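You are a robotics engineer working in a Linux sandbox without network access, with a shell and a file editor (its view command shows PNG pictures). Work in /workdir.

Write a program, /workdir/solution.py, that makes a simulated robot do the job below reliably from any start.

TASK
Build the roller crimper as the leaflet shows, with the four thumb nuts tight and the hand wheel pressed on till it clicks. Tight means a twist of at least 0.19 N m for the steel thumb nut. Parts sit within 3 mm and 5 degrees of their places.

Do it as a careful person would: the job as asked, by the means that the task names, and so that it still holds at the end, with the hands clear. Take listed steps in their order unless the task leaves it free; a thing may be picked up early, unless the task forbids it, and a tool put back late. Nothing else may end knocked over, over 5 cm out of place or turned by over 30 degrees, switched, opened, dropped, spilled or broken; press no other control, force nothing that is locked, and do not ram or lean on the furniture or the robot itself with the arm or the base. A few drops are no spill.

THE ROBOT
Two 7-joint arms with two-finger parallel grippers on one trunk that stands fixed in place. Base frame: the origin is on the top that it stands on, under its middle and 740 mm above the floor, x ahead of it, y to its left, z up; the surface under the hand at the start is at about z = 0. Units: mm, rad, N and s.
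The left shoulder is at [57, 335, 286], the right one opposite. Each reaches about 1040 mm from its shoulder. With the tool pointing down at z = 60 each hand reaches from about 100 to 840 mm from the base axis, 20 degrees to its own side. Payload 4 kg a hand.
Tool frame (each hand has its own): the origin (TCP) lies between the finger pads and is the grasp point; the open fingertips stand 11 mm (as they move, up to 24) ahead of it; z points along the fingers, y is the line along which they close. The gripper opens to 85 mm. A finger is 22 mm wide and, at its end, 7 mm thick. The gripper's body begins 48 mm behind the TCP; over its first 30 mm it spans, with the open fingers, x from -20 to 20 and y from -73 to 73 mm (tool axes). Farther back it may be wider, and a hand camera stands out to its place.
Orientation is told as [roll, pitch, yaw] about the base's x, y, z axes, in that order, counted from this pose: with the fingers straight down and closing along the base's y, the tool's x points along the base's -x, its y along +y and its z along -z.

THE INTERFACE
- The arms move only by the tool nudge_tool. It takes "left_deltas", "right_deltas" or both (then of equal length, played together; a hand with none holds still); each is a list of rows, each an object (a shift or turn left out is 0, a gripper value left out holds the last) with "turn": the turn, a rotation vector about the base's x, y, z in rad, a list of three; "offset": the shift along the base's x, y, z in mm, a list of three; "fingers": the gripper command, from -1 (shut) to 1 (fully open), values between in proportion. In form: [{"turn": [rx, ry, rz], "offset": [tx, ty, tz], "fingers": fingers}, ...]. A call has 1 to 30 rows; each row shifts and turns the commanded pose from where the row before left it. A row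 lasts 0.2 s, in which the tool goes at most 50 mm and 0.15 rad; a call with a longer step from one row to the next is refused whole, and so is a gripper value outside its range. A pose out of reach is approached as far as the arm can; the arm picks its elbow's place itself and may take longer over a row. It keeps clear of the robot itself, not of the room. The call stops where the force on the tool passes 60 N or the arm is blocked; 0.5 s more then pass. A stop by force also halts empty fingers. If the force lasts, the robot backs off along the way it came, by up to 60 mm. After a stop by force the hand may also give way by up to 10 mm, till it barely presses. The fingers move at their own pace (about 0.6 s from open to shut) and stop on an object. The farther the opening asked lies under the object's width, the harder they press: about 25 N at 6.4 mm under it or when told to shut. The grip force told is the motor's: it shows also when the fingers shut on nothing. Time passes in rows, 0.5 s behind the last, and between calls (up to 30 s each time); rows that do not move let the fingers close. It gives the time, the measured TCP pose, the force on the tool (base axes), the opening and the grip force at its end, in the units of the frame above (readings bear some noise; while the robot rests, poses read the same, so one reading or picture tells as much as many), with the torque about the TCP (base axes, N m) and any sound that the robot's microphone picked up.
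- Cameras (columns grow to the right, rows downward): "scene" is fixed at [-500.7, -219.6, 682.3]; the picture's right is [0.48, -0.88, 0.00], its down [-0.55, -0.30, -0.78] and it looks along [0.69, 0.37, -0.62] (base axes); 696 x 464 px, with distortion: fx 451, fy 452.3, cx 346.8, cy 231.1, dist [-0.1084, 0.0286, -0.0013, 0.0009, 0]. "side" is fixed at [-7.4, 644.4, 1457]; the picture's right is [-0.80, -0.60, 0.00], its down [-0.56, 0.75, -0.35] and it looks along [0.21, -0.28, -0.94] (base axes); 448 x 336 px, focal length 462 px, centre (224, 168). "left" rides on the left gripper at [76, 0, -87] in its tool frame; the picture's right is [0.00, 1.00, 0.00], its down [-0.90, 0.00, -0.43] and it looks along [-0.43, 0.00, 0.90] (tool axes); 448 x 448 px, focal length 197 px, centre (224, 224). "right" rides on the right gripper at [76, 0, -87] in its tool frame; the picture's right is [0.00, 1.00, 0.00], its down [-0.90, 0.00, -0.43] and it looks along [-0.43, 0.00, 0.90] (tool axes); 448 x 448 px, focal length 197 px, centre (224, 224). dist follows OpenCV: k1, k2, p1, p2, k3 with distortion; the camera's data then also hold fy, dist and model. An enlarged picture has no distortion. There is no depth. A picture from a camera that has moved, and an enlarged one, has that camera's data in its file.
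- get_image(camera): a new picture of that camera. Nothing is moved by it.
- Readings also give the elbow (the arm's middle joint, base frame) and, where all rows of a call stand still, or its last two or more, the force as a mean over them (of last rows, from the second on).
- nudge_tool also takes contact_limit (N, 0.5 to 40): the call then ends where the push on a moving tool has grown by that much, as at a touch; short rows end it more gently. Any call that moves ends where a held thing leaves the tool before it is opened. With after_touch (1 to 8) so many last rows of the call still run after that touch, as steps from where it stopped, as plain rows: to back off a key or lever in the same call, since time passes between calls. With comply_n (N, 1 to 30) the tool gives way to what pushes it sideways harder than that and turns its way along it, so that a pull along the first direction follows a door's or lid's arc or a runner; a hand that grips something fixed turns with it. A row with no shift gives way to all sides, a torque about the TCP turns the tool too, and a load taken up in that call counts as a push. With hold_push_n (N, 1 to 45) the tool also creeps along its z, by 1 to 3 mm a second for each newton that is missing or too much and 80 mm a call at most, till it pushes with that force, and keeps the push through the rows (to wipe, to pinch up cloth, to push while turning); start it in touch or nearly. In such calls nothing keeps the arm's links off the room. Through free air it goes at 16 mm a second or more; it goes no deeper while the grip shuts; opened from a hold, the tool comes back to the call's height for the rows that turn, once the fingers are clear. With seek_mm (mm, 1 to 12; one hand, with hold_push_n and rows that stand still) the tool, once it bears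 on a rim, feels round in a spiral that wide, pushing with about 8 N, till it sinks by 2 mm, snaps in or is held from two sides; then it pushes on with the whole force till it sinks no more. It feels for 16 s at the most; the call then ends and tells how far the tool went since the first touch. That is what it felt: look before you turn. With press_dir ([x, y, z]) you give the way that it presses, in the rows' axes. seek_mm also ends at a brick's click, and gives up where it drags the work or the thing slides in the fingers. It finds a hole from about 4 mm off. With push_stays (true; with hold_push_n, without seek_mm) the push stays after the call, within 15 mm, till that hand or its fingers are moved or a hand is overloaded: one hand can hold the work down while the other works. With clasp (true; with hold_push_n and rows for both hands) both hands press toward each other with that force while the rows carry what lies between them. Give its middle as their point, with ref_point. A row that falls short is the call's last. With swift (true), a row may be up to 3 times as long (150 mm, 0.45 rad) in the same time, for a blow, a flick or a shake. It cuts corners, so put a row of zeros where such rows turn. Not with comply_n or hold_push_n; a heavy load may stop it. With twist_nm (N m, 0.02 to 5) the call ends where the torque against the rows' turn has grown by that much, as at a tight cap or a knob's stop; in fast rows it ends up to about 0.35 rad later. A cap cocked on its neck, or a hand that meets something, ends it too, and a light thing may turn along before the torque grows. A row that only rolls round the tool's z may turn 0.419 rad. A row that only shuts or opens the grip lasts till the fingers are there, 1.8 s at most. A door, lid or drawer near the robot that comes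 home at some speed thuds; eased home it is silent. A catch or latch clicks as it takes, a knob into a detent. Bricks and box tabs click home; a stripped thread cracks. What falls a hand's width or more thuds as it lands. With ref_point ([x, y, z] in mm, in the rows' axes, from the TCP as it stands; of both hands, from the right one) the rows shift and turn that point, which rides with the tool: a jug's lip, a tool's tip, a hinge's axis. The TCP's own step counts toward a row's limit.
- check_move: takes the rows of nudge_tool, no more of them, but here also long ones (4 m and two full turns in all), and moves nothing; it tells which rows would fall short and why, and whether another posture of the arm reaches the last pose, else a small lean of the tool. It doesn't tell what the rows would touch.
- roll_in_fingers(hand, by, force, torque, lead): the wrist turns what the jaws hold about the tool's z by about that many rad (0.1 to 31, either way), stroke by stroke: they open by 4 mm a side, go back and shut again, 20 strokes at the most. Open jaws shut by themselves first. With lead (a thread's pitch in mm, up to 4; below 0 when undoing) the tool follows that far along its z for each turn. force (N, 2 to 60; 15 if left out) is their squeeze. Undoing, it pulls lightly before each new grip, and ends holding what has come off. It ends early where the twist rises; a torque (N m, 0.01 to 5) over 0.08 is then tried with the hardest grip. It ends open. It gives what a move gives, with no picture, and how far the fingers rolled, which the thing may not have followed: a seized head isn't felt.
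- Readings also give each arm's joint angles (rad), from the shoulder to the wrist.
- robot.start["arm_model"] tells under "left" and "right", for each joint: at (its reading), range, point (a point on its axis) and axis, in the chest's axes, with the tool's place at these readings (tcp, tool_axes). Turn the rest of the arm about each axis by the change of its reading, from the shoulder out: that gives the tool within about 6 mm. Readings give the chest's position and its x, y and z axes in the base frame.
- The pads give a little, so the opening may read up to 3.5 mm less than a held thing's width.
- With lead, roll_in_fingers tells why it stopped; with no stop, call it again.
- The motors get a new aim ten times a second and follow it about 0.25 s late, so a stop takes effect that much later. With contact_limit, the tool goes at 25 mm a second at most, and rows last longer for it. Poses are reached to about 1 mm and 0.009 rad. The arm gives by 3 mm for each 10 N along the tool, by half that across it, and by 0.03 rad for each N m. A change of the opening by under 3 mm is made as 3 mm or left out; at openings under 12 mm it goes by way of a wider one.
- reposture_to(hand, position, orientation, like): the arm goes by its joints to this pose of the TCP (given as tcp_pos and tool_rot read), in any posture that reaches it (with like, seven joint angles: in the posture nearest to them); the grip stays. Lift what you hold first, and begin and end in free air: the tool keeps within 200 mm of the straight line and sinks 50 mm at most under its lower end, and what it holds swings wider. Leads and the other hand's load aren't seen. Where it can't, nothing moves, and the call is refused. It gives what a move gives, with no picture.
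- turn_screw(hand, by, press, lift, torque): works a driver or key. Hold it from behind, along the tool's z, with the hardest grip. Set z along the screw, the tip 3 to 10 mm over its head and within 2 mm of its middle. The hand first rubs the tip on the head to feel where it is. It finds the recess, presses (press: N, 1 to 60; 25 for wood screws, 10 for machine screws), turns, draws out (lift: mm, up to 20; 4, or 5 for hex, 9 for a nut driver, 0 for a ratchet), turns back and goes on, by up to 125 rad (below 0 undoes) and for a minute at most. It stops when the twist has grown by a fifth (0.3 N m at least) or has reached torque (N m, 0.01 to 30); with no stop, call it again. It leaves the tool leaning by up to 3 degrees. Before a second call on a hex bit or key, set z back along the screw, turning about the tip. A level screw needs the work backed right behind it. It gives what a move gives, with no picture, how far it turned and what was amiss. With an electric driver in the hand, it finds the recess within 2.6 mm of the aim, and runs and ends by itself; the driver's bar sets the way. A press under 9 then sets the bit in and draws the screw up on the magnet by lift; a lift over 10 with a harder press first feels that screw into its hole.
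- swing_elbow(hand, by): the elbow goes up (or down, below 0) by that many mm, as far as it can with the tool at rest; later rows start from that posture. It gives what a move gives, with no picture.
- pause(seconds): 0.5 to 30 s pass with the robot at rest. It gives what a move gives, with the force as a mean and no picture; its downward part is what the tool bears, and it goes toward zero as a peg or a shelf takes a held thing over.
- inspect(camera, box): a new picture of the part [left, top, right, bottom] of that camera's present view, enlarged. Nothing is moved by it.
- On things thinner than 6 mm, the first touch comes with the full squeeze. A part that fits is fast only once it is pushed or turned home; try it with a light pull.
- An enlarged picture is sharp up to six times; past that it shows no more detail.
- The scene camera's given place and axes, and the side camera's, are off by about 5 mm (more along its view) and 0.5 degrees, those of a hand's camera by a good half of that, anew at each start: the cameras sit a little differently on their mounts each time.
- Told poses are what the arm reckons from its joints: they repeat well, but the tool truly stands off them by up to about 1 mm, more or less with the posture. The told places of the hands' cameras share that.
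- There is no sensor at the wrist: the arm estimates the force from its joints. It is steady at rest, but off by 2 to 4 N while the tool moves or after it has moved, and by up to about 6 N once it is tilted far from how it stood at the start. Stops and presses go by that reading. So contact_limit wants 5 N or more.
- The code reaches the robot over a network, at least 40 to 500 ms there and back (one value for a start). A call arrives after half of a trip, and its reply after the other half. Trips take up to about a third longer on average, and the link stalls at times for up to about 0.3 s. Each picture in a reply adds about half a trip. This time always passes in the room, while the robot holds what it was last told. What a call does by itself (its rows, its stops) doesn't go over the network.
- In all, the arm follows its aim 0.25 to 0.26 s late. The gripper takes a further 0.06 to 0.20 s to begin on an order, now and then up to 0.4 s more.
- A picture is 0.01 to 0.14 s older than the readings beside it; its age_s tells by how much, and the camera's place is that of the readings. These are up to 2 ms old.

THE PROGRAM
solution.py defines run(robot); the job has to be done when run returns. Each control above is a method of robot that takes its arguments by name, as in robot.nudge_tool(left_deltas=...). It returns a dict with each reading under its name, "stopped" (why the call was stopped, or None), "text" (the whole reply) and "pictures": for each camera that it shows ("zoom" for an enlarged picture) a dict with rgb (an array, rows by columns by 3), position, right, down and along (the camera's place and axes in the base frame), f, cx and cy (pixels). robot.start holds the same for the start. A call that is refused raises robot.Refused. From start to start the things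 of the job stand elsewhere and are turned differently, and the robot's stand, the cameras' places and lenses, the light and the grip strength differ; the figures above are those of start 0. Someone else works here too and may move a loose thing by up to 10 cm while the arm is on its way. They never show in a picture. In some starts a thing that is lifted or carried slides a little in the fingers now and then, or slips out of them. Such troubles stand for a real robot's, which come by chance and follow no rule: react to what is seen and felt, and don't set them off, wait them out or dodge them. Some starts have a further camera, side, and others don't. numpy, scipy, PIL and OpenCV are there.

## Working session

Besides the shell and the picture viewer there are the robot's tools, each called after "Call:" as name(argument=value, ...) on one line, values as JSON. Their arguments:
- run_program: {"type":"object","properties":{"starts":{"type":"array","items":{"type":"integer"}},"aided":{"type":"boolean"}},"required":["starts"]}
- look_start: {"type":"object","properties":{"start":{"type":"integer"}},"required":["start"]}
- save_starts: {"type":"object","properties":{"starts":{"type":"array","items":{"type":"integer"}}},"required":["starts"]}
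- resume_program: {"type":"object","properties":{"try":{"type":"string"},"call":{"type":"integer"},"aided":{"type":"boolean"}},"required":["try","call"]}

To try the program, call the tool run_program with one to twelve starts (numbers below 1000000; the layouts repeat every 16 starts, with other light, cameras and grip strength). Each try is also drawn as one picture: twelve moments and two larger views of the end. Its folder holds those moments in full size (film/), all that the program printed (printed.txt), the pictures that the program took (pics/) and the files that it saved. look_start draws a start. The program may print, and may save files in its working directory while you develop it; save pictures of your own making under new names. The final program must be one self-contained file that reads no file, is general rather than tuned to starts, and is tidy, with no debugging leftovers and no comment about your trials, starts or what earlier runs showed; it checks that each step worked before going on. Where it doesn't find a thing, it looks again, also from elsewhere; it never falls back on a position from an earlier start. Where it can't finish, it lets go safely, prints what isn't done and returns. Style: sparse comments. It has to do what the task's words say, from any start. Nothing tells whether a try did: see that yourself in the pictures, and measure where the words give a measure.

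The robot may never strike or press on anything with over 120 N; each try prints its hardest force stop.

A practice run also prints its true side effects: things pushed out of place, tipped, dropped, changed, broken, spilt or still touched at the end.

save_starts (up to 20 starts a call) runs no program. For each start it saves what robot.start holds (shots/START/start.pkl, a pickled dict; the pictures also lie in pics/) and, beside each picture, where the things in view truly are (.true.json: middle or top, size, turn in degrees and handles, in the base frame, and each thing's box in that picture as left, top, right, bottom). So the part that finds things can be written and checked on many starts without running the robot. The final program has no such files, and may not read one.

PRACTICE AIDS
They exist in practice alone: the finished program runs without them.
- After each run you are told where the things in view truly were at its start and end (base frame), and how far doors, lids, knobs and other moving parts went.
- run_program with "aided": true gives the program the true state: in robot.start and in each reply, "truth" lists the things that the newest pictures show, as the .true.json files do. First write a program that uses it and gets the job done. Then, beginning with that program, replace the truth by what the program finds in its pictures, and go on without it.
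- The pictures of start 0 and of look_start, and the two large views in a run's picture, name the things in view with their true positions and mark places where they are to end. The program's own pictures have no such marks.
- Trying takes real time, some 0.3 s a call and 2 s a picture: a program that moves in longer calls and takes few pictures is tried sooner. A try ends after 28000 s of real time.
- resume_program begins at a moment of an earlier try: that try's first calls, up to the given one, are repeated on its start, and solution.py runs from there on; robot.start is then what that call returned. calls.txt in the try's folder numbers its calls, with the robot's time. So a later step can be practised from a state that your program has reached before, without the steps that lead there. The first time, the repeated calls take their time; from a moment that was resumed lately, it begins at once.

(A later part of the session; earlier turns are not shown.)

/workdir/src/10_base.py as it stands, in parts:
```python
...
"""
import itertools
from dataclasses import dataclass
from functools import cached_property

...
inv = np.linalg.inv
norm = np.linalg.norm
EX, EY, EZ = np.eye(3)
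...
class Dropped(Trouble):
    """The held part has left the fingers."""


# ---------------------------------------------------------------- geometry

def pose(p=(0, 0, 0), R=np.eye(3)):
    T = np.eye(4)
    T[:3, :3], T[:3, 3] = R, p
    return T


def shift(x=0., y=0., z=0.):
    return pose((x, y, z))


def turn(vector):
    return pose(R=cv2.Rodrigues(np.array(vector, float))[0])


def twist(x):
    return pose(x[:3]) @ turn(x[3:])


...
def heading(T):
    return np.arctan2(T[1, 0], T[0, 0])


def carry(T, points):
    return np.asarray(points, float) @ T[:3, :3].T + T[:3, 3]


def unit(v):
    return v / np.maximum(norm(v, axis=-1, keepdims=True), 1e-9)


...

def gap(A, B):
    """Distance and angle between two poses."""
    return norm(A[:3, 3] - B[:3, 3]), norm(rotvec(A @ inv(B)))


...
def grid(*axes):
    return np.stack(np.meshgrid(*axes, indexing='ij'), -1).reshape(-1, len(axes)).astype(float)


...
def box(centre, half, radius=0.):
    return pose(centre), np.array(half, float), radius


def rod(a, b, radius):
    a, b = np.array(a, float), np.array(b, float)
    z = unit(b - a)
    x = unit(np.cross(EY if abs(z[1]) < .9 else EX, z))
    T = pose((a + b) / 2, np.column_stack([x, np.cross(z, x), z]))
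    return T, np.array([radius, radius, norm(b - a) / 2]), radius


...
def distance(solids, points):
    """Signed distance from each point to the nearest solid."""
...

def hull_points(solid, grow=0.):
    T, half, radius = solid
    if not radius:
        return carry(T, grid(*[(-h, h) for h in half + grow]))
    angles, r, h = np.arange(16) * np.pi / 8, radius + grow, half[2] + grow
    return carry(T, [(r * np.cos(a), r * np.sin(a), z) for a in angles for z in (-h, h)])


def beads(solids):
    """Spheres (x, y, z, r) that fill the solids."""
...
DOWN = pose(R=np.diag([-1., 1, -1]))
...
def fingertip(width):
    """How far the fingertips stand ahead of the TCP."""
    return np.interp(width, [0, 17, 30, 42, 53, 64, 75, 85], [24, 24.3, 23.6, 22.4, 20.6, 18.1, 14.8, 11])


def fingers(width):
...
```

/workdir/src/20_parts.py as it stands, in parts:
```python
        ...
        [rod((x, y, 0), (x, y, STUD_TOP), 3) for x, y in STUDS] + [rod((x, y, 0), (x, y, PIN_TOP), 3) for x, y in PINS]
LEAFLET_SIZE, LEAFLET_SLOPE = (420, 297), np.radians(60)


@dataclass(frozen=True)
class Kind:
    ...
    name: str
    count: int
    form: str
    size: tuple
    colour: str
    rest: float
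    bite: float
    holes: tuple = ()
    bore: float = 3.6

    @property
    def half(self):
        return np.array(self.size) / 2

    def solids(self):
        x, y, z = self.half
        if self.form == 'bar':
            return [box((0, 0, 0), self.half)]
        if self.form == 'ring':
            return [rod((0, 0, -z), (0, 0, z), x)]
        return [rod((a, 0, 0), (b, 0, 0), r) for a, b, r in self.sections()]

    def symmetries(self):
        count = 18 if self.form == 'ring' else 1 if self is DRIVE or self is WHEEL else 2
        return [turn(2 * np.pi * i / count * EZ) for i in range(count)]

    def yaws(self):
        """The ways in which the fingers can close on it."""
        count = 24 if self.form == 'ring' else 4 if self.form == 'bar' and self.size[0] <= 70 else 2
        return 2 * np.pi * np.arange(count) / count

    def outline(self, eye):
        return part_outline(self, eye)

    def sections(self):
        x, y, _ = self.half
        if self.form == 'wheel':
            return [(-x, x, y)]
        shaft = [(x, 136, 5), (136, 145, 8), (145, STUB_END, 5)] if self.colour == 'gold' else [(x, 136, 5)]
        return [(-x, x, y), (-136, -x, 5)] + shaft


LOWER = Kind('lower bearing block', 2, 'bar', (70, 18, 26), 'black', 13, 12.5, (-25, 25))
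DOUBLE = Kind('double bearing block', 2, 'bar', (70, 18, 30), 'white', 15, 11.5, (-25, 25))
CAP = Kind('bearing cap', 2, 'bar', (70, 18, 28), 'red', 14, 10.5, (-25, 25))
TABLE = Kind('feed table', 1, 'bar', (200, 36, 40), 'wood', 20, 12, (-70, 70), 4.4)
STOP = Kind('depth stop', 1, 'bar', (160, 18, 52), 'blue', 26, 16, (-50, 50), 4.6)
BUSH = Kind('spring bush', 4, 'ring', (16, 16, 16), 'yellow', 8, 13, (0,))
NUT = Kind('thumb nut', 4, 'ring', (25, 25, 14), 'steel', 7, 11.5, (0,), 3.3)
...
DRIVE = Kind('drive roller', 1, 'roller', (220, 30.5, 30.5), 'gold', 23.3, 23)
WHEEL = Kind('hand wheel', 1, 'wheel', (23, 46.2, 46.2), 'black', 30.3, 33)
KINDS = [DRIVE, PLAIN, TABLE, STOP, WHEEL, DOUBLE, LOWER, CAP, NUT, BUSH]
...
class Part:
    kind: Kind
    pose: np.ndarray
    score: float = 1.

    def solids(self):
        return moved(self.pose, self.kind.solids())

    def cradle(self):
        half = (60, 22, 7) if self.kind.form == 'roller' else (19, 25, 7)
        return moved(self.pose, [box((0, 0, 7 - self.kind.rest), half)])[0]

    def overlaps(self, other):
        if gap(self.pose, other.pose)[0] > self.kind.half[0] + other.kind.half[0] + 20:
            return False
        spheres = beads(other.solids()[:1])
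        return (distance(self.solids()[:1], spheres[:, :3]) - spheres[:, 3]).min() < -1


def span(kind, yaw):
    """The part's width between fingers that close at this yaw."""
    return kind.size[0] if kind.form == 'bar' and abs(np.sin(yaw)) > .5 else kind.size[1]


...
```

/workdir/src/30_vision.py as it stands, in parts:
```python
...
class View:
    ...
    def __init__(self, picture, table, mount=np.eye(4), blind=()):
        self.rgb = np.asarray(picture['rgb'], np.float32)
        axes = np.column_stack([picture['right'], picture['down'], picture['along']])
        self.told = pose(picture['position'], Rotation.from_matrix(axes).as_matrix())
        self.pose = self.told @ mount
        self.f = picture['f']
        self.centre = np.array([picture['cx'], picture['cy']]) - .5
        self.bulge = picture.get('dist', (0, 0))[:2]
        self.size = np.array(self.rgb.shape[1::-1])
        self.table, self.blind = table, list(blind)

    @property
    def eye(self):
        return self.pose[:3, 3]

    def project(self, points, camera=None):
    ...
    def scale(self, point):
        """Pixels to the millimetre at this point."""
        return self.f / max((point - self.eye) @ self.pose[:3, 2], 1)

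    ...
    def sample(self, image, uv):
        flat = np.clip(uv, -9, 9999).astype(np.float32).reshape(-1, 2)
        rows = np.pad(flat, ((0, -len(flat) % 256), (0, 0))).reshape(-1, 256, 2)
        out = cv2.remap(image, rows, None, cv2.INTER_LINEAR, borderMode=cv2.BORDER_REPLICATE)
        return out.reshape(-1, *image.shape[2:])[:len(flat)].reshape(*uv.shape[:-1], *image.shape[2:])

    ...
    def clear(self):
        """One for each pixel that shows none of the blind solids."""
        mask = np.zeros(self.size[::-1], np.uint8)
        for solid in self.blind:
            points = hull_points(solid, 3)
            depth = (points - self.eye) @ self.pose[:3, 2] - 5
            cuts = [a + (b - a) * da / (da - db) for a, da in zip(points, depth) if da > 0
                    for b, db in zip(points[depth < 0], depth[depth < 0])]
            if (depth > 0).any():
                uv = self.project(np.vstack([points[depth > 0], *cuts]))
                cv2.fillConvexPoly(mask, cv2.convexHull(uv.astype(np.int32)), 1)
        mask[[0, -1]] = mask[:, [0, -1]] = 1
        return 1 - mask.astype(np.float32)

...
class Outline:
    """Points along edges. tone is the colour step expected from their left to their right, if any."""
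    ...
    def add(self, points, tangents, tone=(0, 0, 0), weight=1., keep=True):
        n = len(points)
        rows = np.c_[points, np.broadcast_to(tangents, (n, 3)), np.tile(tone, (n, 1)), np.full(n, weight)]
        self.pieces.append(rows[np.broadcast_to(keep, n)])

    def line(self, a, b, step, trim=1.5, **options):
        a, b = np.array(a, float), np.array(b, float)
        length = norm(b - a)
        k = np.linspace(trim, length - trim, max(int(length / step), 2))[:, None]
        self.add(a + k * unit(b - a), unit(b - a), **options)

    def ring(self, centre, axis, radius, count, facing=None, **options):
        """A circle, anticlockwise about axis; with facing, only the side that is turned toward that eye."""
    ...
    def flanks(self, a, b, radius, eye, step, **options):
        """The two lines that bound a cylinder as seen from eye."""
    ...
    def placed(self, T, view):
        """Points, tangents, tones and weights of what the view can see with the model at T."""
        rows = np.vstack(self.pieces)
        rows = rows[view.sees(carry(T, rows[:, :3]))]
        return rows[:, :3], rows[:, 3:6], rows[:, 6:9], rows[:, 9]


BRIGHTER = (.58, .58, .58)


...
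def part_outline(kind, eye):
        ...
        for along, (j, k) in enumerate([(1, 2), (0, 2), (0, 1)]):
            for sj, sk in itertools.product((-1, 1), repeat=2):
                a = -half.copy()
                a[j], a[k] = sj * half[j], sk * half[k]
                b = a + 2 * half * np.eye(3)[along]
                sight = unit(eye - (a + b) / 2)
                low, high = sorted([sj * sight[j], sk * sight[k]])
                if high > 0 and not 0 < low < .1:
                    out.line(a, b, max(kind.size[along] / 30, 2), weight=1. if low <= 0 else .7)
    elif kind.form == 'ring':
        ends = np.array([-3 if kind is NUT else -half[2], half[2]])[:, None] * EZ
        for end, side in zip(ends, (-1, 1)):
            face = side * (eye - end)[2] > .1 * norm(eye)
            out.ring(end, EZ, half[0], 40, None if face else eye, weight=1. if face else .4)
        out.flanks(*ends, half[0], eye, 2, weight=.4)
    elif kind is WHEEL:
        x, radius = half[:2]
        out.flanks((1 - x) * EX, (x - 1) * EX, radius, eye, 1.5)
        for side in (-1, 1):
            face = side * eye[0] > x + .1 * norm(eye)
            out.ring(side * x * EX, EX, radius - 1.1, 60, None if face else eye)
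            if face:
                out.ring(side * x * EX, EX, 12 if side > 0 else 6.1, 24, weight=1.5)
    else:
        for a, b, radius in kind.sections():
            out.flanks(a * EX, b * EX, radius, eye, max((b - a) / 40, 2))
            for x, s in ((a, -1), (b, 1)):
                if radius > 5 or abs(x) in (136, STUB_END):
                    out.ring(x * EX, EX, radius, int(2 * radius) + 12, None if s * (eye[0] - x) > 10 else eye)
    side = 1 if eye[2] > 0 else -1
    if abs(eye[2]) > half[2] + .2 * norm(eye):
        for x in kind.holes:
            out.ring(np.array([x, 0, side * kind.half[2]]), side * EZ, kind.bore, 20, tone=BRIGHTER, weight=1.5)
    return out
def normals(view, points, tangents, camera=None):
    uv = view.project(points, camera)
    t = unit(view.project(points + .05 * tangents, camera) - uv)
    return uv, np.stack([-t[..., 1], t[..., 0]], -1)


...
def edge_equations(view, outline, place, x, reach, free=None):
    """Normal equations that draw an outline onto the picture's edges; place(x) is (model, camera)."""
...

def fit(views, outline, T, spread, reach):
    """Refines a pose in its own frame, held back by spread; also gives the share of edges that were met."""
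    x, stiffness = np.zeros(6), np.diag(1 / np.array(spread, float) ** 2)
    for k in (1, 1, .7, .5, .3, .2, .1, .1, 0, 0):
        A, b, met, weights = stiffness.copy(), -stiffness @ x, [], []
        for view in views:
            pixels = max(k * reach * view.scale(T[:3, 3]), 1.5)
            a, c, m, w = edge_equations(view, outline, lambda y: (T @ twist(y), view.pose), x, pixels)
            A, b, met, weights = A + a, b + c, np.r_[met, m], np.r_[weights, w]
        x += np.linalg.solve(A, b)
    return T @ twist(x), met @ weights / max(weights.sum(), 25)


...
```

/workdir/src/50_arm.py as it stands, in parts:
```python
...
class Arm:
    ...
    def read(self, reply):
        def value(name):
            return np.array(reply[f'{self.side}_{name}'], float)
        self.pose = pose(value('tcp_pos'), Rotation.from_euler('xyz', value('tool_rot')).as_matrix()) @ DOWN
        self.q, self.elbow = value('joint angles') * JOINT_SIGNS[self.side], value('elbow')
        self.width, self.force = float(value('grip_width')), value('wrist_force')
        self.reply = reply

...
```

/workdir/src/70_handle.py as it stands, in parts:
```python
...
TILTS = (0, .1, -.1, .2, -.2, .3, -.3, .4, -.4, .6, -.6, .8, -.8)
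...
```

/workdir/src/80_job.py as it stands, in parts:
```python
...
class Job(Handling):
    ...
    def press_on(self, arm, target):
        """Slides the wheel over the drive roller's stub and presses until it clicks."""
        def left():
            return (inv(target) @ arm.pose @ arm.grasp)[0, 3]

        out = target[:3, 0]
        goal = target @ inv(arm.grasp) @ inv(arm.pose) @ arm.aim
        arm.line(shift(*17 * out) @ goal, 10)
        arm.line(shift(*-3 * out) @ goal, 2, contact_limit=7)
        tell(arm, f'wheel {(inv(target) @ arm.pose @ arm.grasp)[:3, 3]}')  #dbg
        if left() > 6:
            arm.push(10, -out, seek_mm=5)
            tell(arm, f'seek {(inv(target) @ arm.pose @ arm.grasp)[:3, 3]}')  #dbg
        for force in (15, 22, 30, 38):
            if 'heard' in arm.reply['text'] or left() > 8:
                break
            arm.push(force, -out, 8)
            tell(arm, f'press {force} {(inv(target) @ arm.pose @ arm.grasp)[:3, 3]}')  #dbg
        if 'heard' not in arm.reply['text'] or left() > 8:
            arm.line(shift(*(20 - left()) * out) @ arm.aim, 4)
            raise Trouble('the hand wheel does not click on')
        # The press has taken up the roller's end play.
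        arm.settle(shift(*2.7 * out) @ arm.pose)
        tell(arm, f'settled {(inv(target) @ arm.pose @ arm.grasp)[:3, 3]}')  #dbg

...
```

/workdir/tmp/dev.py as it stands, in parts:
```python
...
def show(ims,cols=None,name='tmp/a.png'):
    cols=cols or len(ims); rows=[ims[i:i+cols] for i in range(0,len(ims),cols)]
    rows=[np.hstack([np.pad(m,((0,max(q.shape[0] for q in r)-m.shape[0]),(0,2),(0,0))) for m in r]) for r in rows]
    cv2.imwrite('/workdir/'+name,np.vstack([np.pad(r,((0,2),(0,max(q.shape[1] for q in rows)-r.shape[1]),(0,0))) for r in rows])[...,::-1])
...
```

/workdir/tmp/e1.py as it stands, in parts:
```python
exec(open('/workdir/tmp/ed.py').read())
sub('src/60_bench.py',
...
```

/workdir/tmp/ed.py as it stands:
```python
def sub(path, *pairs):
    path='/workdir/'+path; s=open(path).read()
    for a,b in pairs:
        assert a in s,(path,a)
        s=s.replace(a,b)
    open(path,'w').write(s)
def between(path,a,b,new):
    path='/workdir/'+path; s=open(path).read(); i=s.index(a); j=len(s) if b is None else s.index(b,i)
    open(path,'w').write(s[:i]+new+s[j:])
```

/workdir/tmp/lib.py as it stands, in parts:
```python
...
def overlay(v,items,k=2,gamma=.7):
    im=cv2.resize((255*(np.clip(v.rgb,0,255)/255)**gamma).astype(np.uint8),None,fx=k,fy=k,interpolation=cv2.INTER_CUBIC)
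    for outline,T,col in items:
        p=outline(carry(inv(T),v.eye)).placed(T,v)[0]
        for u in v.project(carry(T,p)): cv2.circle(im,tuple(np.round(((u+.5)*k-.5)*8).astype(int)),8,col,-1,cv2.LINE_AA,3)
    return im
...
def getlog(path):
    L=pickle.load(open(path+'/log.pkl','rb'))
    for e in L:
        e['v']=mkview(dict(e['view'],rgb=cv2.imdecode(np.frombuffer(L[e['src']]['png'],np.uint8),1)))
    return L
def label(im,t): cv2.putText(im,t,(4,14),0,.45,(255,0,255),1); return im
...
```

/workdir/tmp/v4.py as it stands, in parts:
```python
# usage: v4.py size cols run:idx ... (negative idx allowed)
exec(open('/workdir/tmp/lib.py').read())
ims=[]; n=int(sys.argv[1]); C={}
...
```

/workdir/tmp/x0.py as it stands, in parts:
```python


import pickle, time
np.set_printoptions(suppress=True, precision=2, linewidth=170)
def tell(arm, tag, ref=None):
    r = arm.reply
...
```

View /workdir/tmp/a.png

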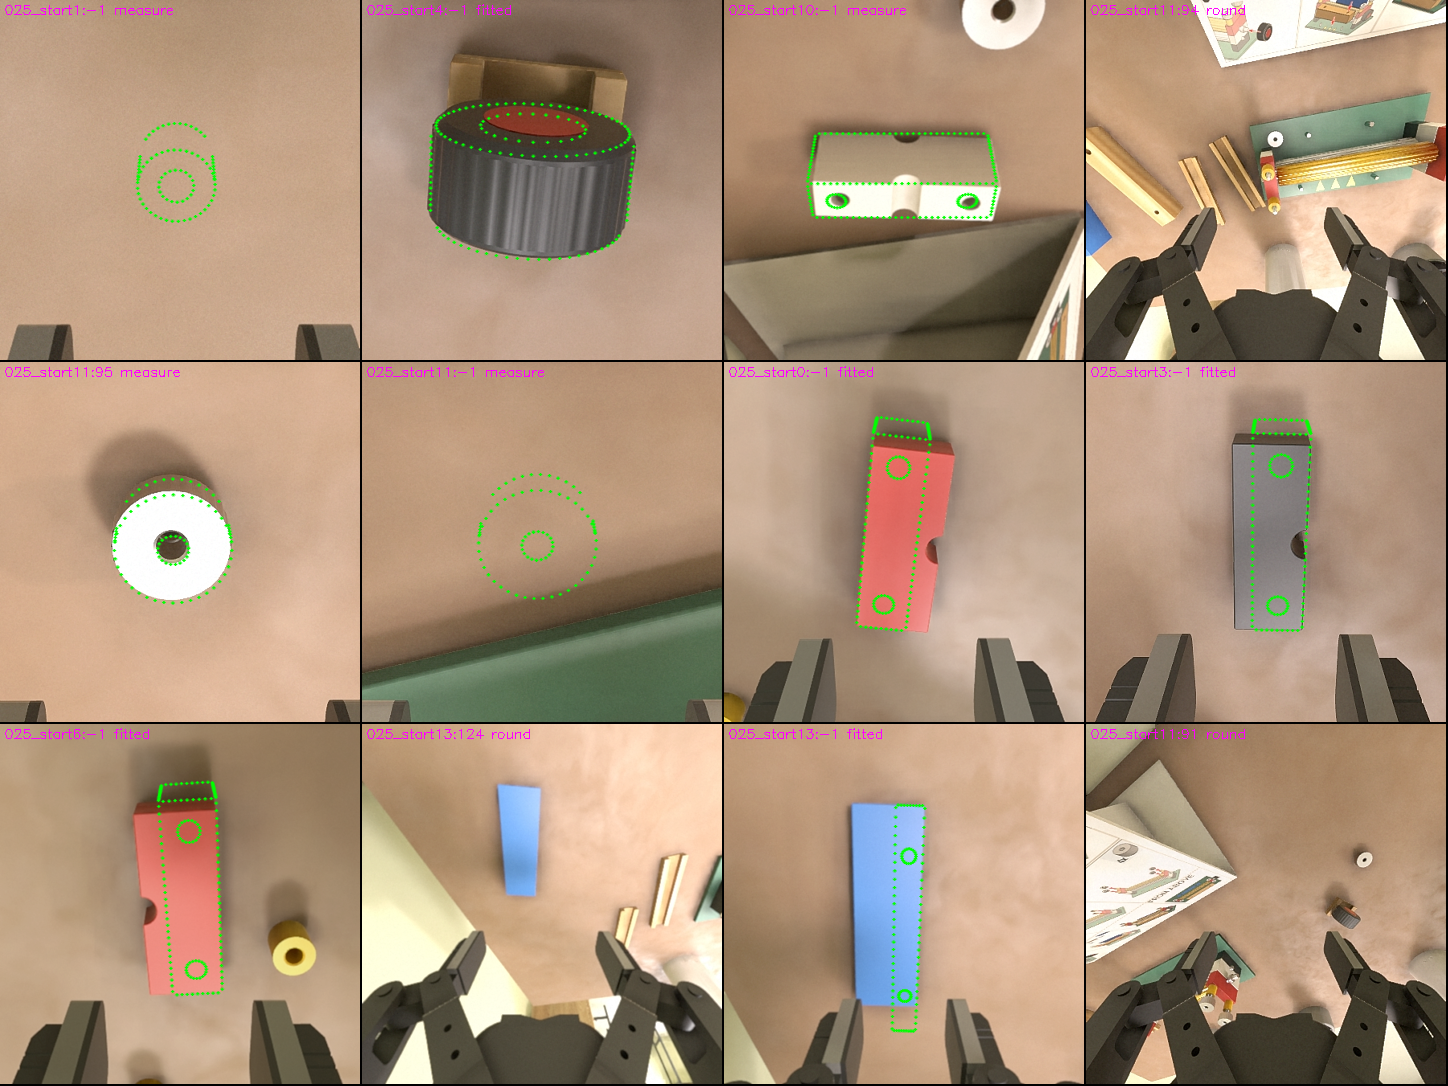

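```bash
cd /workdir && cat > tmp/t9.py <<'EOF'
exec(open('/workdir/tmp/lib.py').read())
E=[e for r in sorted(glob.glob('runs/02[35]_*')) if glob.glob(r+'/log.pkl') for e in getlog(r) if e['kind']=='hand wheel' and e['tag'] in('fitted','in hand','confirm')]
print(len(E))
def wheel(p):
    def f(eye):
        out=Outline(); x,radius=p['x'],p['R']
        out.flanks((1-x)*EX,(x-1)*EX,radius,eye,1.5,weight=1.001)
        for side in (-1,1):
            face=side*eye[0]>x+.1*norm(eye)
            out.ring(side*(x-p['cx'])*EX,EX,radius-p['c0'],60,eye,weight=1.002 if face else 1.003) if not face else out.ring(side*x*EX,EX,radius-p['c'],60,weight=1.002)
            if face: out.ring((x+p['d'])*EX,EX,p['r'],24,weight=1.5) if side>0 else out.ring(-x*EX,EX,p['h'],24,weight=1.51)
        return out
    return f
def score(p,show_=False):
    S=[];P={}
    for e in E:
        T,s=fit([e['v']],wheel(p),e['T'],[3,3,.5,.001,.02,.05],1.5); S.append(s)
        _,_,m,w=edge_equations(e['v'],wheel(p),lambda y:(T@twist(y),e['v'].pose),np.zeros(6),1.5)
        for k in np.unique(w): P.setdefault(k,[]).append(m[w==k].mean())
    if show_: print(np.round(S,2),{k:round(np.mean(v),2) for k,v in P.items()})
    return np.mean(S)
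p=dict(x=11.5,R=23.1,c=1.1,c0=1.1,cx=0,d=0,r=12,h=6.1); best=score(p,True)
p.update(d=1.2,r=11); best=score(p,True)
for st in (.5,.25):
  for k in p:
    for s in (st,-st):
        while True:
            q=dict(p); q[k]+=s; v=score(q)
            if v<=best+.002: break
            p,best=q,v
print(p,best); score(p,True)
EOF
python3 tmp/t9.py; cat > tmp/v3.py <<'EOF'
exec(open('/workdir/tmp/lib.py').read())
E=[e for r in sorted(glob.glob('runs/02[35]_*')) if glob.glob(r+'/log.pkl') for e in getlog(r) if e['kind']=='thumb nut' and e['tag'] in('fitted','in hand','confirm')]
E.sort(key=lambda e: unit(carry(inv(e['T']),e['v'].eye))[2])
show([label(overlay(e['v'],[],1,.7),e['tag']) for e in E[:3]],3)
EOF
python3 tmp/v3.py
```

```text
37
[0.92 0.56 0.61 0.6  0.7  0.91 0.45 0.91 0.85 0.88 0.67 0.58 0.54 0.59 0.58 0.88 0.9  0.8  0.79 0.92 0.46 0.86 0.93 0.79 0.84 0.6  0.54 0.32 0.59 0.55 0.57 0.55 0.53
 0.91 0.55 0.57 0.52] {np.float64(1.001): np.float64(0.9), np.float64(1.002): np.float64(0.64), np.float64(1.003): np.float64(0.49), np.float64(1.51): np.float64(0.84), np.float64(1.5): np.float64(0.57)}
[0.92 0.5  0.51 0.57 0.7  0.91 0.52 0.91 0.85 0.88 0.67 0.46 0.5  0.43 0.56 0.88 0.9  0.8  0.79 0.92 0.54 0.86 0.93 0.79 0.84 0.48 0.51 0.61 0.47 0.51 0.5  0.59 0.48
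 0.91 0.5  0.53 0.59] {np.float64(1.001): np.float64(0.89), np.float64(1.002): np.float64(0.61), np.float64(1.003): np.float64(0.61), np.float64(1.51): np.float64(0.84), np.float64(1.5): np.float64(0.43)}
{'x': 12.0, 'R': 23.1, 'c': 2.1, 'c0': 2.1, 'cx': 0, 'd': 0.95, 'r': 11.25, 'h': 6.1} 0.7372333776153684
[0.7  0.73 0.6  0.72 0.98 0.72 0.7  0.72 0.89 0.75 0.71 0.81 0.74 0.59 0.79 0.72 0.76 0.57 0.87 0.67 0.72 0.72 0.74 0.6  0.9  0.77 0.76 0.77 0.82 0.72 0.56 0.77 0.78
 0.73 0.76 0.65 0.78] {np.float64(1.001): np.float64(0.91), np.float64(1.002): np.float64(0.75), np.float64(1.003): np.float64(0.59), np.float64(1.51): np.float64(0.9), np.float64(1.5): np.float64(0.46)}
```

View /workdir/tmp/a.png

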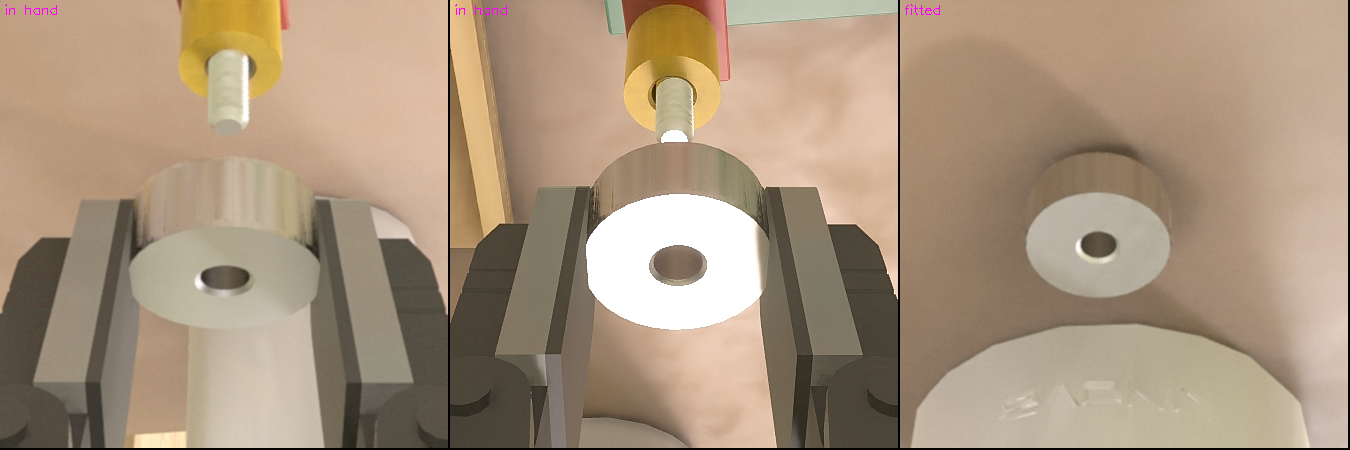

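```bash
cd /workdir && python3 - <<'EOF'
s=open('tmp/t9.py').read()
a=s.index("        out=Outline()"); b=s.index("        return out")
s=s[:a]+'''        out=Outline(); x,radius=p['x'],p['R']
        out.flanks(-p['cx']*EX,p['cx']*EX,radius,eye,1.5,weight=1.001)
        for side in (-1,1):
            if side*eye[0]>x+.1*norm(eye):
                out.ring(side*x*EX,EX,radius-p['c'],50,weight=1.002)
                out.ring((x+p['d'])*EX,EX,p['r'],24,weight=1.5) if side>0 else out.ring(-x*EX,EX,p['h'],24,weight=1.51)
            else: out.ring(side*p['cx']*EX,EX,radius,60,eye,weight=1.003)
'''+s[b:]
s=s.replace("p=dict(x=11.5,R=23.1,c=1.1,c0=1.1,cx=0,d=0,r=12,h=6.1); best=score(p,True)\np.update(d=1.2,r=11)","p=dict(x=12,R=23.1,c=2.1,cx=10,d=1,r=11.5,h=6.1)")
s+='''
ims=[]
for e in E[1:32:4]:
    T,s=fit([e['v']],wheel(p),e['T'],[3,3,.5,.001,.02,.05],1.5); ims.append(label(overlay(e['v'],[(wheel(p),T,(0,255,0))],.85,.6),'%s %.2f'%(e['tag'],s)))
show(ims,4)
'''
open('tmp/t9.py','w').write(s)
EOF
python3 tmp/t9.py | tail -4
```

```text
 0.76 0.73 0.76 0.61] {np.float64(1.001): np.float64(0.93), np.float64(1.002): np.float64(0.71), np.float64(1.003): np.float64(0.67), np.float64(1.51): np.float64(0.85), np.float64(1.5): np.float64(0.45)}
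{'x': 11.75, 'R': 23.1, 'c': 2.1, 'cx': 10, 'd': 0.75, 'r': 11.75, 'h': 6.1} 0.7724528469361456
[0.8  0.82 0.79 0.73 0.85 0.81 0.79 0.77 0.89 0.82 0.78 0.79 0.78 0.78 0.77 0.78 0.87 0.65 0.76 0.76 0.77 0.79 0.84 0.7  0.83 0.7  0.74 0.67 0.81 0.76 0.69 0.73 0.68
 0.79 0.77 0.74 0.77] {np.float64(1.001): np.float64(0.94), np.float64(1.002): np.float64(0.67), np.float64(1.003): np.float64(0.72), np.float64(1.51): np.float64(0.9), np.float64(1.5): np.float64(0.78)}
```

View /workdir/tmp/a.png

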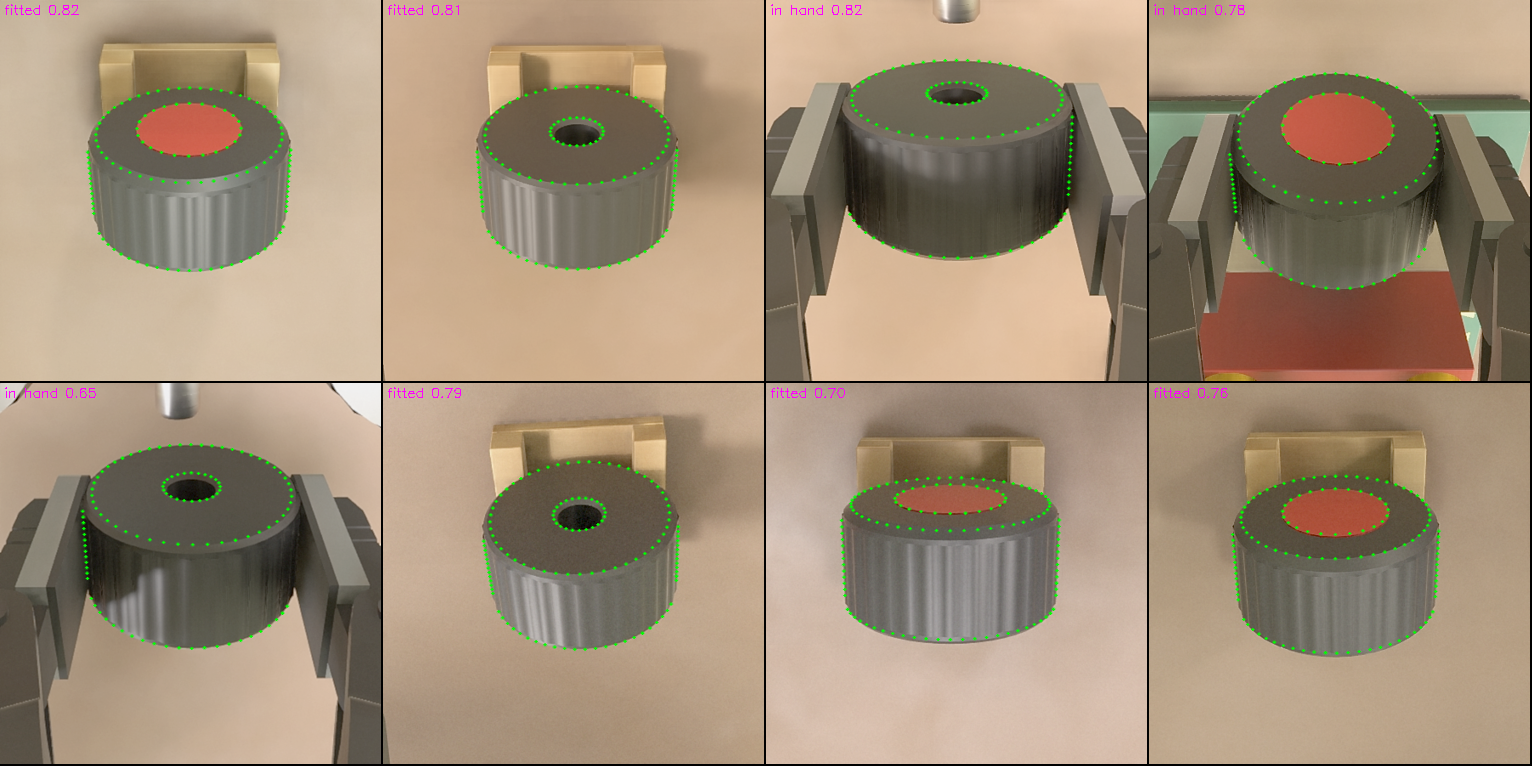

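```bash
cd /workdir && cp -r src tmp/src_v1 && cat > tmp/e2.py <<'EOF'
exec(open('/workdir/tmp/ed.py').read())
# ---------------- base
sub('src/10_base.py',
('''    """The held part has left the fingers."""
''', '''    """The held part has left the fingers."""


class Lost(Trouble):
    """A part is nowhere to be seen, or out of reach."""
'''),
('''def hull_points(''', '''def crossing(a, b, c, d):
    """Where the lines a-b and c-d come closest, and how far apart they are there."""
    s, t = np.linalg.lstsq(np.c_[b - a, c - d], c - a, rcond=None)[0]
    p, q = a + s * (b - a), c + t * (d - c)
    return (p + q) / 2, norm(p - q)


def hull_points('''),
('''def gap(A, B):''', '''def about(point, T):
    """The motion T with its turn taken about a point."""
    return pose(point) @ T @ pose(-np.asarray(point))


def gap(A, B):'''))
# ---------------- parts
between('src/20_parts.py', "    bore: float = 3.6\n", "    def outline(self, eye):", '''    bore: float = 3.6
    grooves: tuple = ()

    @property
    def half(self):
        return np.array(self.size) / 2

    @property
    def axis(self):
        return EZ if self.form == 'ring' else EX

    def solids(self):
        x, y, z = self.half
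        if self.form == 'bar':
            return [box((0, 0, 0), self.half)]
        if self.form == 'ring':
            return [rod((0, 0, -z), (0, 0, z), x)]
        return [rod((a, 0, 0), (b, 0, 0), r) for a, b, r in self.sections()]

    def symmetries(self):
        count = 18 if self.form == 'ring' else 1 if self is DRIVE or self is WHEEL else 2
        return [turn(2 * np.pi * i / count * EZ) for i in range(count)]

    def depth(self, direction):
        """How far its surface is from its middle in one of its own directions."""
        k = np.arange(0, 120, .05)
        return k[np.argmax(distance(self.solids()[:1], k[:, None] * direction) > -.01)]

    def face(self, up):
        """Of its own directions that can point up while it rests, the nearest to this one."""
        if self.form == 'bar':
            return np.sign(up) * (np.arange(3) == np.abs(up).argmax())
        along = up @ self.axis
        return np.sign(along) * self.axis if abs(along) > .7 else unit(up - along * self.axis)

    def turns(self, up):
        """How many quarter turns in the hand set it the right way up, when this direction points up."""
        x, y, z = self.face(up)
        if self.form in ('roller', 'wheel'):
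            return int(abs(x) > .5)
        return 0 if z > .5 else 2 if z < -.5 or (abs(y) > .5 and self.size[0] > 70) else 1

    def laid(self, T, level=0., up=None):
        """The pose nearest to T in which it rests on a level."""
        up = self.face(T[2, :3] if up is None else up)
        now = T[:3, :3] @ up
        T = turn(np.arccos(np.clip(now[2], -1, 1)) * unit(np.cross(now, EZ))) @ pose(R=T[:3, :3]), T
        return shift(*T[1][:2, 3], level + self.depth(-up)) @ (T[0] if self.turns(up) else turn(heading(T[0]) * EZ))

''')
sub('src/20_parts.py',
("""        T = turn(np.arccos(np.clip(now[2], -1, 1)) * unit(np.cross(now, EZ))) @ pose(R=T[:3, :3]), T
        return shift(*T[1][:2, 3], level + self.depth(-up)) @ (T[0] if self.turns(up) else turn(heading(T[0]) * EZ))
""", """        R = turn(np.arccos(np.clip(now[2], -1, 1)) * unit(np.cross(now, EZ))) @ pose(R=T[:3, :3])
        return shift(*T[:2, 3], level + self.depth(-up)) @ R
"""),
("13, 12.5, (-25, 25))", "13, 12.5, (-25, 25), grooves=(1,))"),
("15, 11.5, (-25, 25))", "15, 11.5, (-25, 25), grooves=(1, -1))"),
("14, 10.5, (-25, 25))", "14, 10.5, (-25, 25), grooves=(-1,))"),
("(23, 46.2, 46.2)", "(23.6, 46.2, 46.2)"),
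("""    score: float = 1.

""", """    score: float = 1.
    askew: bool = False

    @property
    def upright(self):
        return not self.askew and not self.kind.turns(self.pose[2, :3])

"""))
between('src/20_parts.py', "def span(kind, yaw):", None, '''def closing_lines(kind, up):
    """Directions in the part's frame along which the fingers could close on it."""
    if kind.form == 'bar':
        lines = [*np.eye(3), *-np.eye(3)]
    else:
        along = abs(up @ kind.axis)
        side = unit(np.cross(up, kind.axis)) if along < .99 else EY
        count = 24 if along > .7 else 2
        lines = [carry(turn(2 * np.pi * i / count * kind.axis), side) for i in range(count)] + [kind.axis, -kind.axis]
    return [y for y in lines if kind.depth(y) < 36 and abs(y @ up) < .72]


def grasps(part):
    """Ways to hold a part: (tool pose in its frame, width, cost, whether it can be given a useful quarter turn)."""
    kind, up = part.kind, part.pose[2, :3]
    for y in closing_lines(kind, up):
        z = unit(up - y * (y @ up))
        x = np.cross(y, z)
        frame, width, top = pose(R=np.column_stack([x, y, z])), 2 * kind.depth(y), kind.depth(z)
        low = top - kind.bite if part.upright else -3 if part.askew else max(top - 22, 2.5 - top)
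        cost = 2 * (width > 60) + 4 * abs(y @ up)
        for tilt, along in itertools.product(TILTS, (0, 12, -12) if kind.depth(x) > 50 else (0,)):
            s, c = np.sin(tilt), np.cos(tilt)
            tip = shift(along - 16 * s * c, 0, low + 11 * abs(s))
            yield frame @ tip @ leaning(tilt, width), width, cost + 3 * abs(tilt) + .2 * abs(along), False
        for side, tilt in itertools.product((1, -1), (.55, .7, .87, 1.02)):
            if not part.askew and kind.turns(side * x) < kind.turns(up):
                tip = shift(side * (11 * np.cos(tilt) - min(kind.depth(x) - 2, 12)), 0,
                            11 * np.sin(tilt) - min(top - 2, 12))
                yield frame @ tip @ leaning(side * tilt, width), width, cost + 3 * abs(tilt - .78), True


def leaning(tilt, width):
    """The tool with its fingertips at the origin, tilted about the line along which they close."""
    return DOWN @ turn(tilt * EY) @ shift(z=-fingertip(width))
''')
sub('src/20_parts.py', ("LEAFLET_SIZE, LEAFLET_SLOPE = (420, 297), np.radians(60)\n", "LEAFLET_SIZE, LEAFLET_SLOPE = (420, 297), np.radians(60)\nTILTS = (0, .1, -.1, .2, -.2, .3, -.3, .4, -.4, .6, -.6, .8, -.8)\n"))
# ---------------- vision
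sub('src/30_vision.py',
("""        self.table, self.blind = table, list(blind)
""", """        self.table, self.blind = table, []
        self.hide(blind)

    def hide(self, solids):
        corners = grid((0, self.size[0]), (0, self.size[1])) - self.centre
        rays = unit(np.c_[corners / self.f, np.ones(4)]) @ self.pose[:3, :3].T
        middle = unit(rays.sum(0))
        for solid in solids:
            way = solid[0][:3, 3] - self.eye
            spread = np.arccos((rays @ middle).min()) + np.arcsin(min(norm(solid[1]) / norm(way), 1))
            if self.bulge[0] or norm(way) < norm(solid[1]) or np.arccos(unit(way) @ middle) < spread + .05:
                self.blind.append(solid)
        self.__dict__.pop('clear', None)
"""),
('''        """One for each pixel that shows none of the blind solids."""
        mask = np.zeros(self.size[::-1], np.uint8)
        for solid in self.blind:
''', '''        return self.free_of(self.blind)

    def free_of(self, solids):
        """One for each pixel that shows none of these solids."""
        mask = np.zeros(self.size[::-1], np.uint8)
        for solid in solids:
'''),
("""    def line(self, a, b, step, trim=1.5, **options):""", """    def line(self, a, b, step, trim=1.5, **options):"""),
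("""                    out.line(a, b, max(kind.size[along] / 30, 2), weight=1. if low <= 0 else .7)
""", """                    pieces = [(a, a + 29 * EX), (b - 29 * EX, b)] if along == 0 and sk in kind.grooves else [(a, b)]
                    for piece in pieces:
                        out.line(*piece, max(kind.size[along] / 30, 2), weight=1. if low <= 0 else .7)
        for s, side in itertools.product(kind.grooves, (-1, 1)):
            if s * eye[2] > half[2] + .2 * norm(eye):
                out.line((GROOVE * side, -9, s * half[2]), (GROOVE * side, 9, s * half[2]), 2)
            if side * eye[1] > half[1] + .2 * norm(eye):
                a = np.linspace(.3, np.pi - .3, 10)[:, None]
                out.add((0, side * half[1], s * half[2]) + GROOVE * (np.cos(a) * EX - s * np.sin(a) * EZ),
                        np.sin(a) * EX + s * np.cos(a) * EZ, weight=1.5)
"""),
("BRIGHTER = (.58, .58, .58)\n", "BRIGHTER, GROOVE = (.58, .58, .58), 5.4\n"))
between('src/30_vision.py', "        x, radius = half[:2]\n", "    else:\n        for a, b, radius in kind.sections", '''        x, radius = half[:2]
        out.flanks(-10 * EX, 10 * EX, radius, eye, 1.5)
        for side in (-1, 1):
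            if side * eye[0] > x + .1 * norm(eye):
                out.ring(side * x * EX, EX, radius - 2.1, 50)
                out.ring((x + .75 if side > 0 else -x) * EX, EX, 11.75 if side > 0 else 6.1, 24, weight=1.5)
            else:
                out.ring(side * 10 * EX, EX, radius, 60, eye)
''')
between('src/30_vision.py', "def fit(views", None, '''Fit = namedtuple('Fit', 'pose share weight')


def fit(views, outline, T, spread, reach, axes=np.eye(4)):
    """Refines a pose, held back by spread along and about these axes; share tells how many edges were met."""
    frame = pose(T[:3, 3], axes[:3, :3])
    own, x, stiffness = inv(frame) @ T, np.zeros(6), np.diag(1 / np.array(spread, float) ** 2)
    for k in (1, 1, .7, .5, .3, .2, .1, .1, 0, 0):
        A, b, met, weights = stiffness.copy(), -stiffness @ x, [], []
        for view in views:
            pixels = max(k * reach * view.scale(T[:3, 3]), 1.5)
            a, c, m, w = edge_equations(view, outline, lambda y: (frame @ twist(y) @ own, view.pose), x, pixels)
            A, b, met, weights = A + a, b + c, np.r_[met, m], np.r_[weights, w]
        x += np.linalg.solve(A, b)
    return Fit(frame @ twist(x) @ own, met @ weights / max(weights.sum(), 25), weights.sum())


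def sweep(views, kind, poses, offsets, step, paints=()):
    """Tries the part's outline at each pose plus each offset; gives the poses that agree best with the views.

    paints tell for each view which pixels have the part's colour.
    """
    grains, core, found = [], beads(kind.solids()[:1])[:, :3], []
    for view in views:
        smooth = cv2.GaussianBlur(view.rgb, (0, 0), 1.2)
        gx, gy = (cv2.Sobel(smooth, -1, *order) / 8 for order in ((1, 0), (0, 1)))
        grain = np.dstack([(gx * gx - gy * gy).sum(2), 2 * (gx * gy).sum(2)]) / \\
            ((gx * gx + gy * gy).sum(2, keepdims=True) + 8)
        grains.append(cv2.GaussianBlur(grain, (0, 0), .45 * step * view.scale(poses[0][:3, 3])))
    for T in poses:
        scores = np.zeros(len(offsets))
        for view, grain, paint in itertools.zip_longest(views, grains, paints):
            points, tangents, _, weights = kind.outline(carry(inv(T), view.eye)).placed(T, view)
            if len(points) >= 8:
                some = slice(None, None, len(points) // 70 + 1)
                uv, n = normals(view, carry(T, points[some]), tangents[some] @ T[:3, :3].T)
                expected = np.c_[n[:, 0] ** 2 - n[:, 1] ** 2, 2 * n[:, 0] * n[:, 1]] * weights[some, None]
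                moves = (view.project(T[:3, 3] + offsets) - view.project(T[:3, 3]))[:, None]
                scores += view.sample(grain, uv + moves).reshape(len(offsets), -1) @ expected.ravel() \\
                    / max(weights[some].sum(), 25)
                if paint is not None:
                    scores += .2 * view.sample(paint, view.project(carry(T, core)) + moves).mean(1)
        found.append((scores.max(), shift(*offsets[scores.argmax()]) @ T))
    return [T for _, T in sorted(found, key=lambda item: -item[0])]
''')
sub('src/10_base.py', ("import itertools\n", "import itertools\nfrom collections import namedtuple\n"))
s = open('/workdir/src/40_find.py').read()
open('/workdir/src/40_find.py', 'w').write(s + '''

def attitudes(kind, askew):
    """The ways in which the part's outer form can be turned, lying flat or askew."""
    step = np.interp(max(kind.size), (25, 70, 160), (.26, .14, .09))
    pitches, rolls = (0, np.pi / 2), (0, np.pi / 2)
    if askew:
        steepest = .6 if kind.size[0] > 100 else 1.4
        pitches, rolls = np.arange(-steepest, steepest + .01, 1.3 * step), np.arange(10) * np.pi / 10
    base = turn(np.pi / 2 * EY) if kind.form == 'ring' else np.eye(4)
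    return [turn(yaw * EZ) @ turn(pitch * EY) @ turn(roll * EX) @ base
            for yaw, pitch, roll in grid(np.arange(0, np.pi, step), pitches, rolls if kind.form == 'bar' else [0])]


def locate(views, paints, kind, centre, source):
    """The full pose of a part that two views show round this point, and the share of its edges that were met.

    A part that looks the same either way up is taken to have tipped away from the point source.
    """
    def judged(T):
        fits = [fit([view], kind.outline, T, [.6] * 3 + [.005] * 3, 1) for view in views]
        return sum((f.share - .45) * f.weight for f in fits), np.mean([f.share for f in fits]), T

    step = np.interp(max(kind.size), (16, 70, 220), (1.5, 2.6, 6))
    across = np.arange(-1, 1.01, step / (7 + .17 * max(kind.size))) * (7 + .17 * max(kind.size))
    offsets, found = grid(across, across, np.arange(-12, 13, 1.4 * step)), []
    for askew in (False, True):
        poses = [shift(*centre) @ R for R in attitudes(kind, askew)]
        for T in sweep(views, kind, poses, offsets, step, paints)[:8]:
            T = fit(views, kind.outline, T, [5, 5, 5, .2, .2, .2], 1.5 * step).pose
            flipped = [judged(T @ turn(np.pi * v)) for v in (0 * EX, EX, EY)]
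            found.append(max(flipped, key=lambda item: item[0] + 3 * item[2][2, 2] +
                             item[2][:3, 2] @ unit((T[:3, 3] - source) * [1, 1, 0])))
        _, share, T = max(found, key=lambda item: item[0])
        if share > .75:
            break
    return fit(views, kind.outline, T, [2, 2, 2, .1, .1, .1], 1).pose, share
''')
EOF
python3 tmp/e2.py && python3 - <<'EOF'
exec(open('/workdir/tmp/lib.py').read())
old={}; exec(''.join(open(f).read() for f in sorted(glob.glob('/workdir/tmp/src_v1/[12]*.py'))),old)
for t in (0,.4,-.8):
    g=[g for g in grasps(Part(CAP,np.eye(4))) if abs(g[1]-18)<1 and g[0][1,1]>0 and abs(np.arcsin(-g[0][0,2])-t)<.01][0]
    print(g[0][:3,3], old['hold'](old['CAP'],0,t)[:3,3], g[1:])
EOF
```

```text
[ 0.    0.   27.75] [ 0.    0.   27.75] (np.float64(18.0), np.float64(0.0), False)
[ 3.7   0.   30.12] [ 3.46  0.   30.12] (np.float64(18.0), np.float64(1.2000000000000002), False)
[-9.4   0.   28.28] [-7.66  0.   28.28] (np.float64(18.0), np.float64(2.4000000000000004), False)
```

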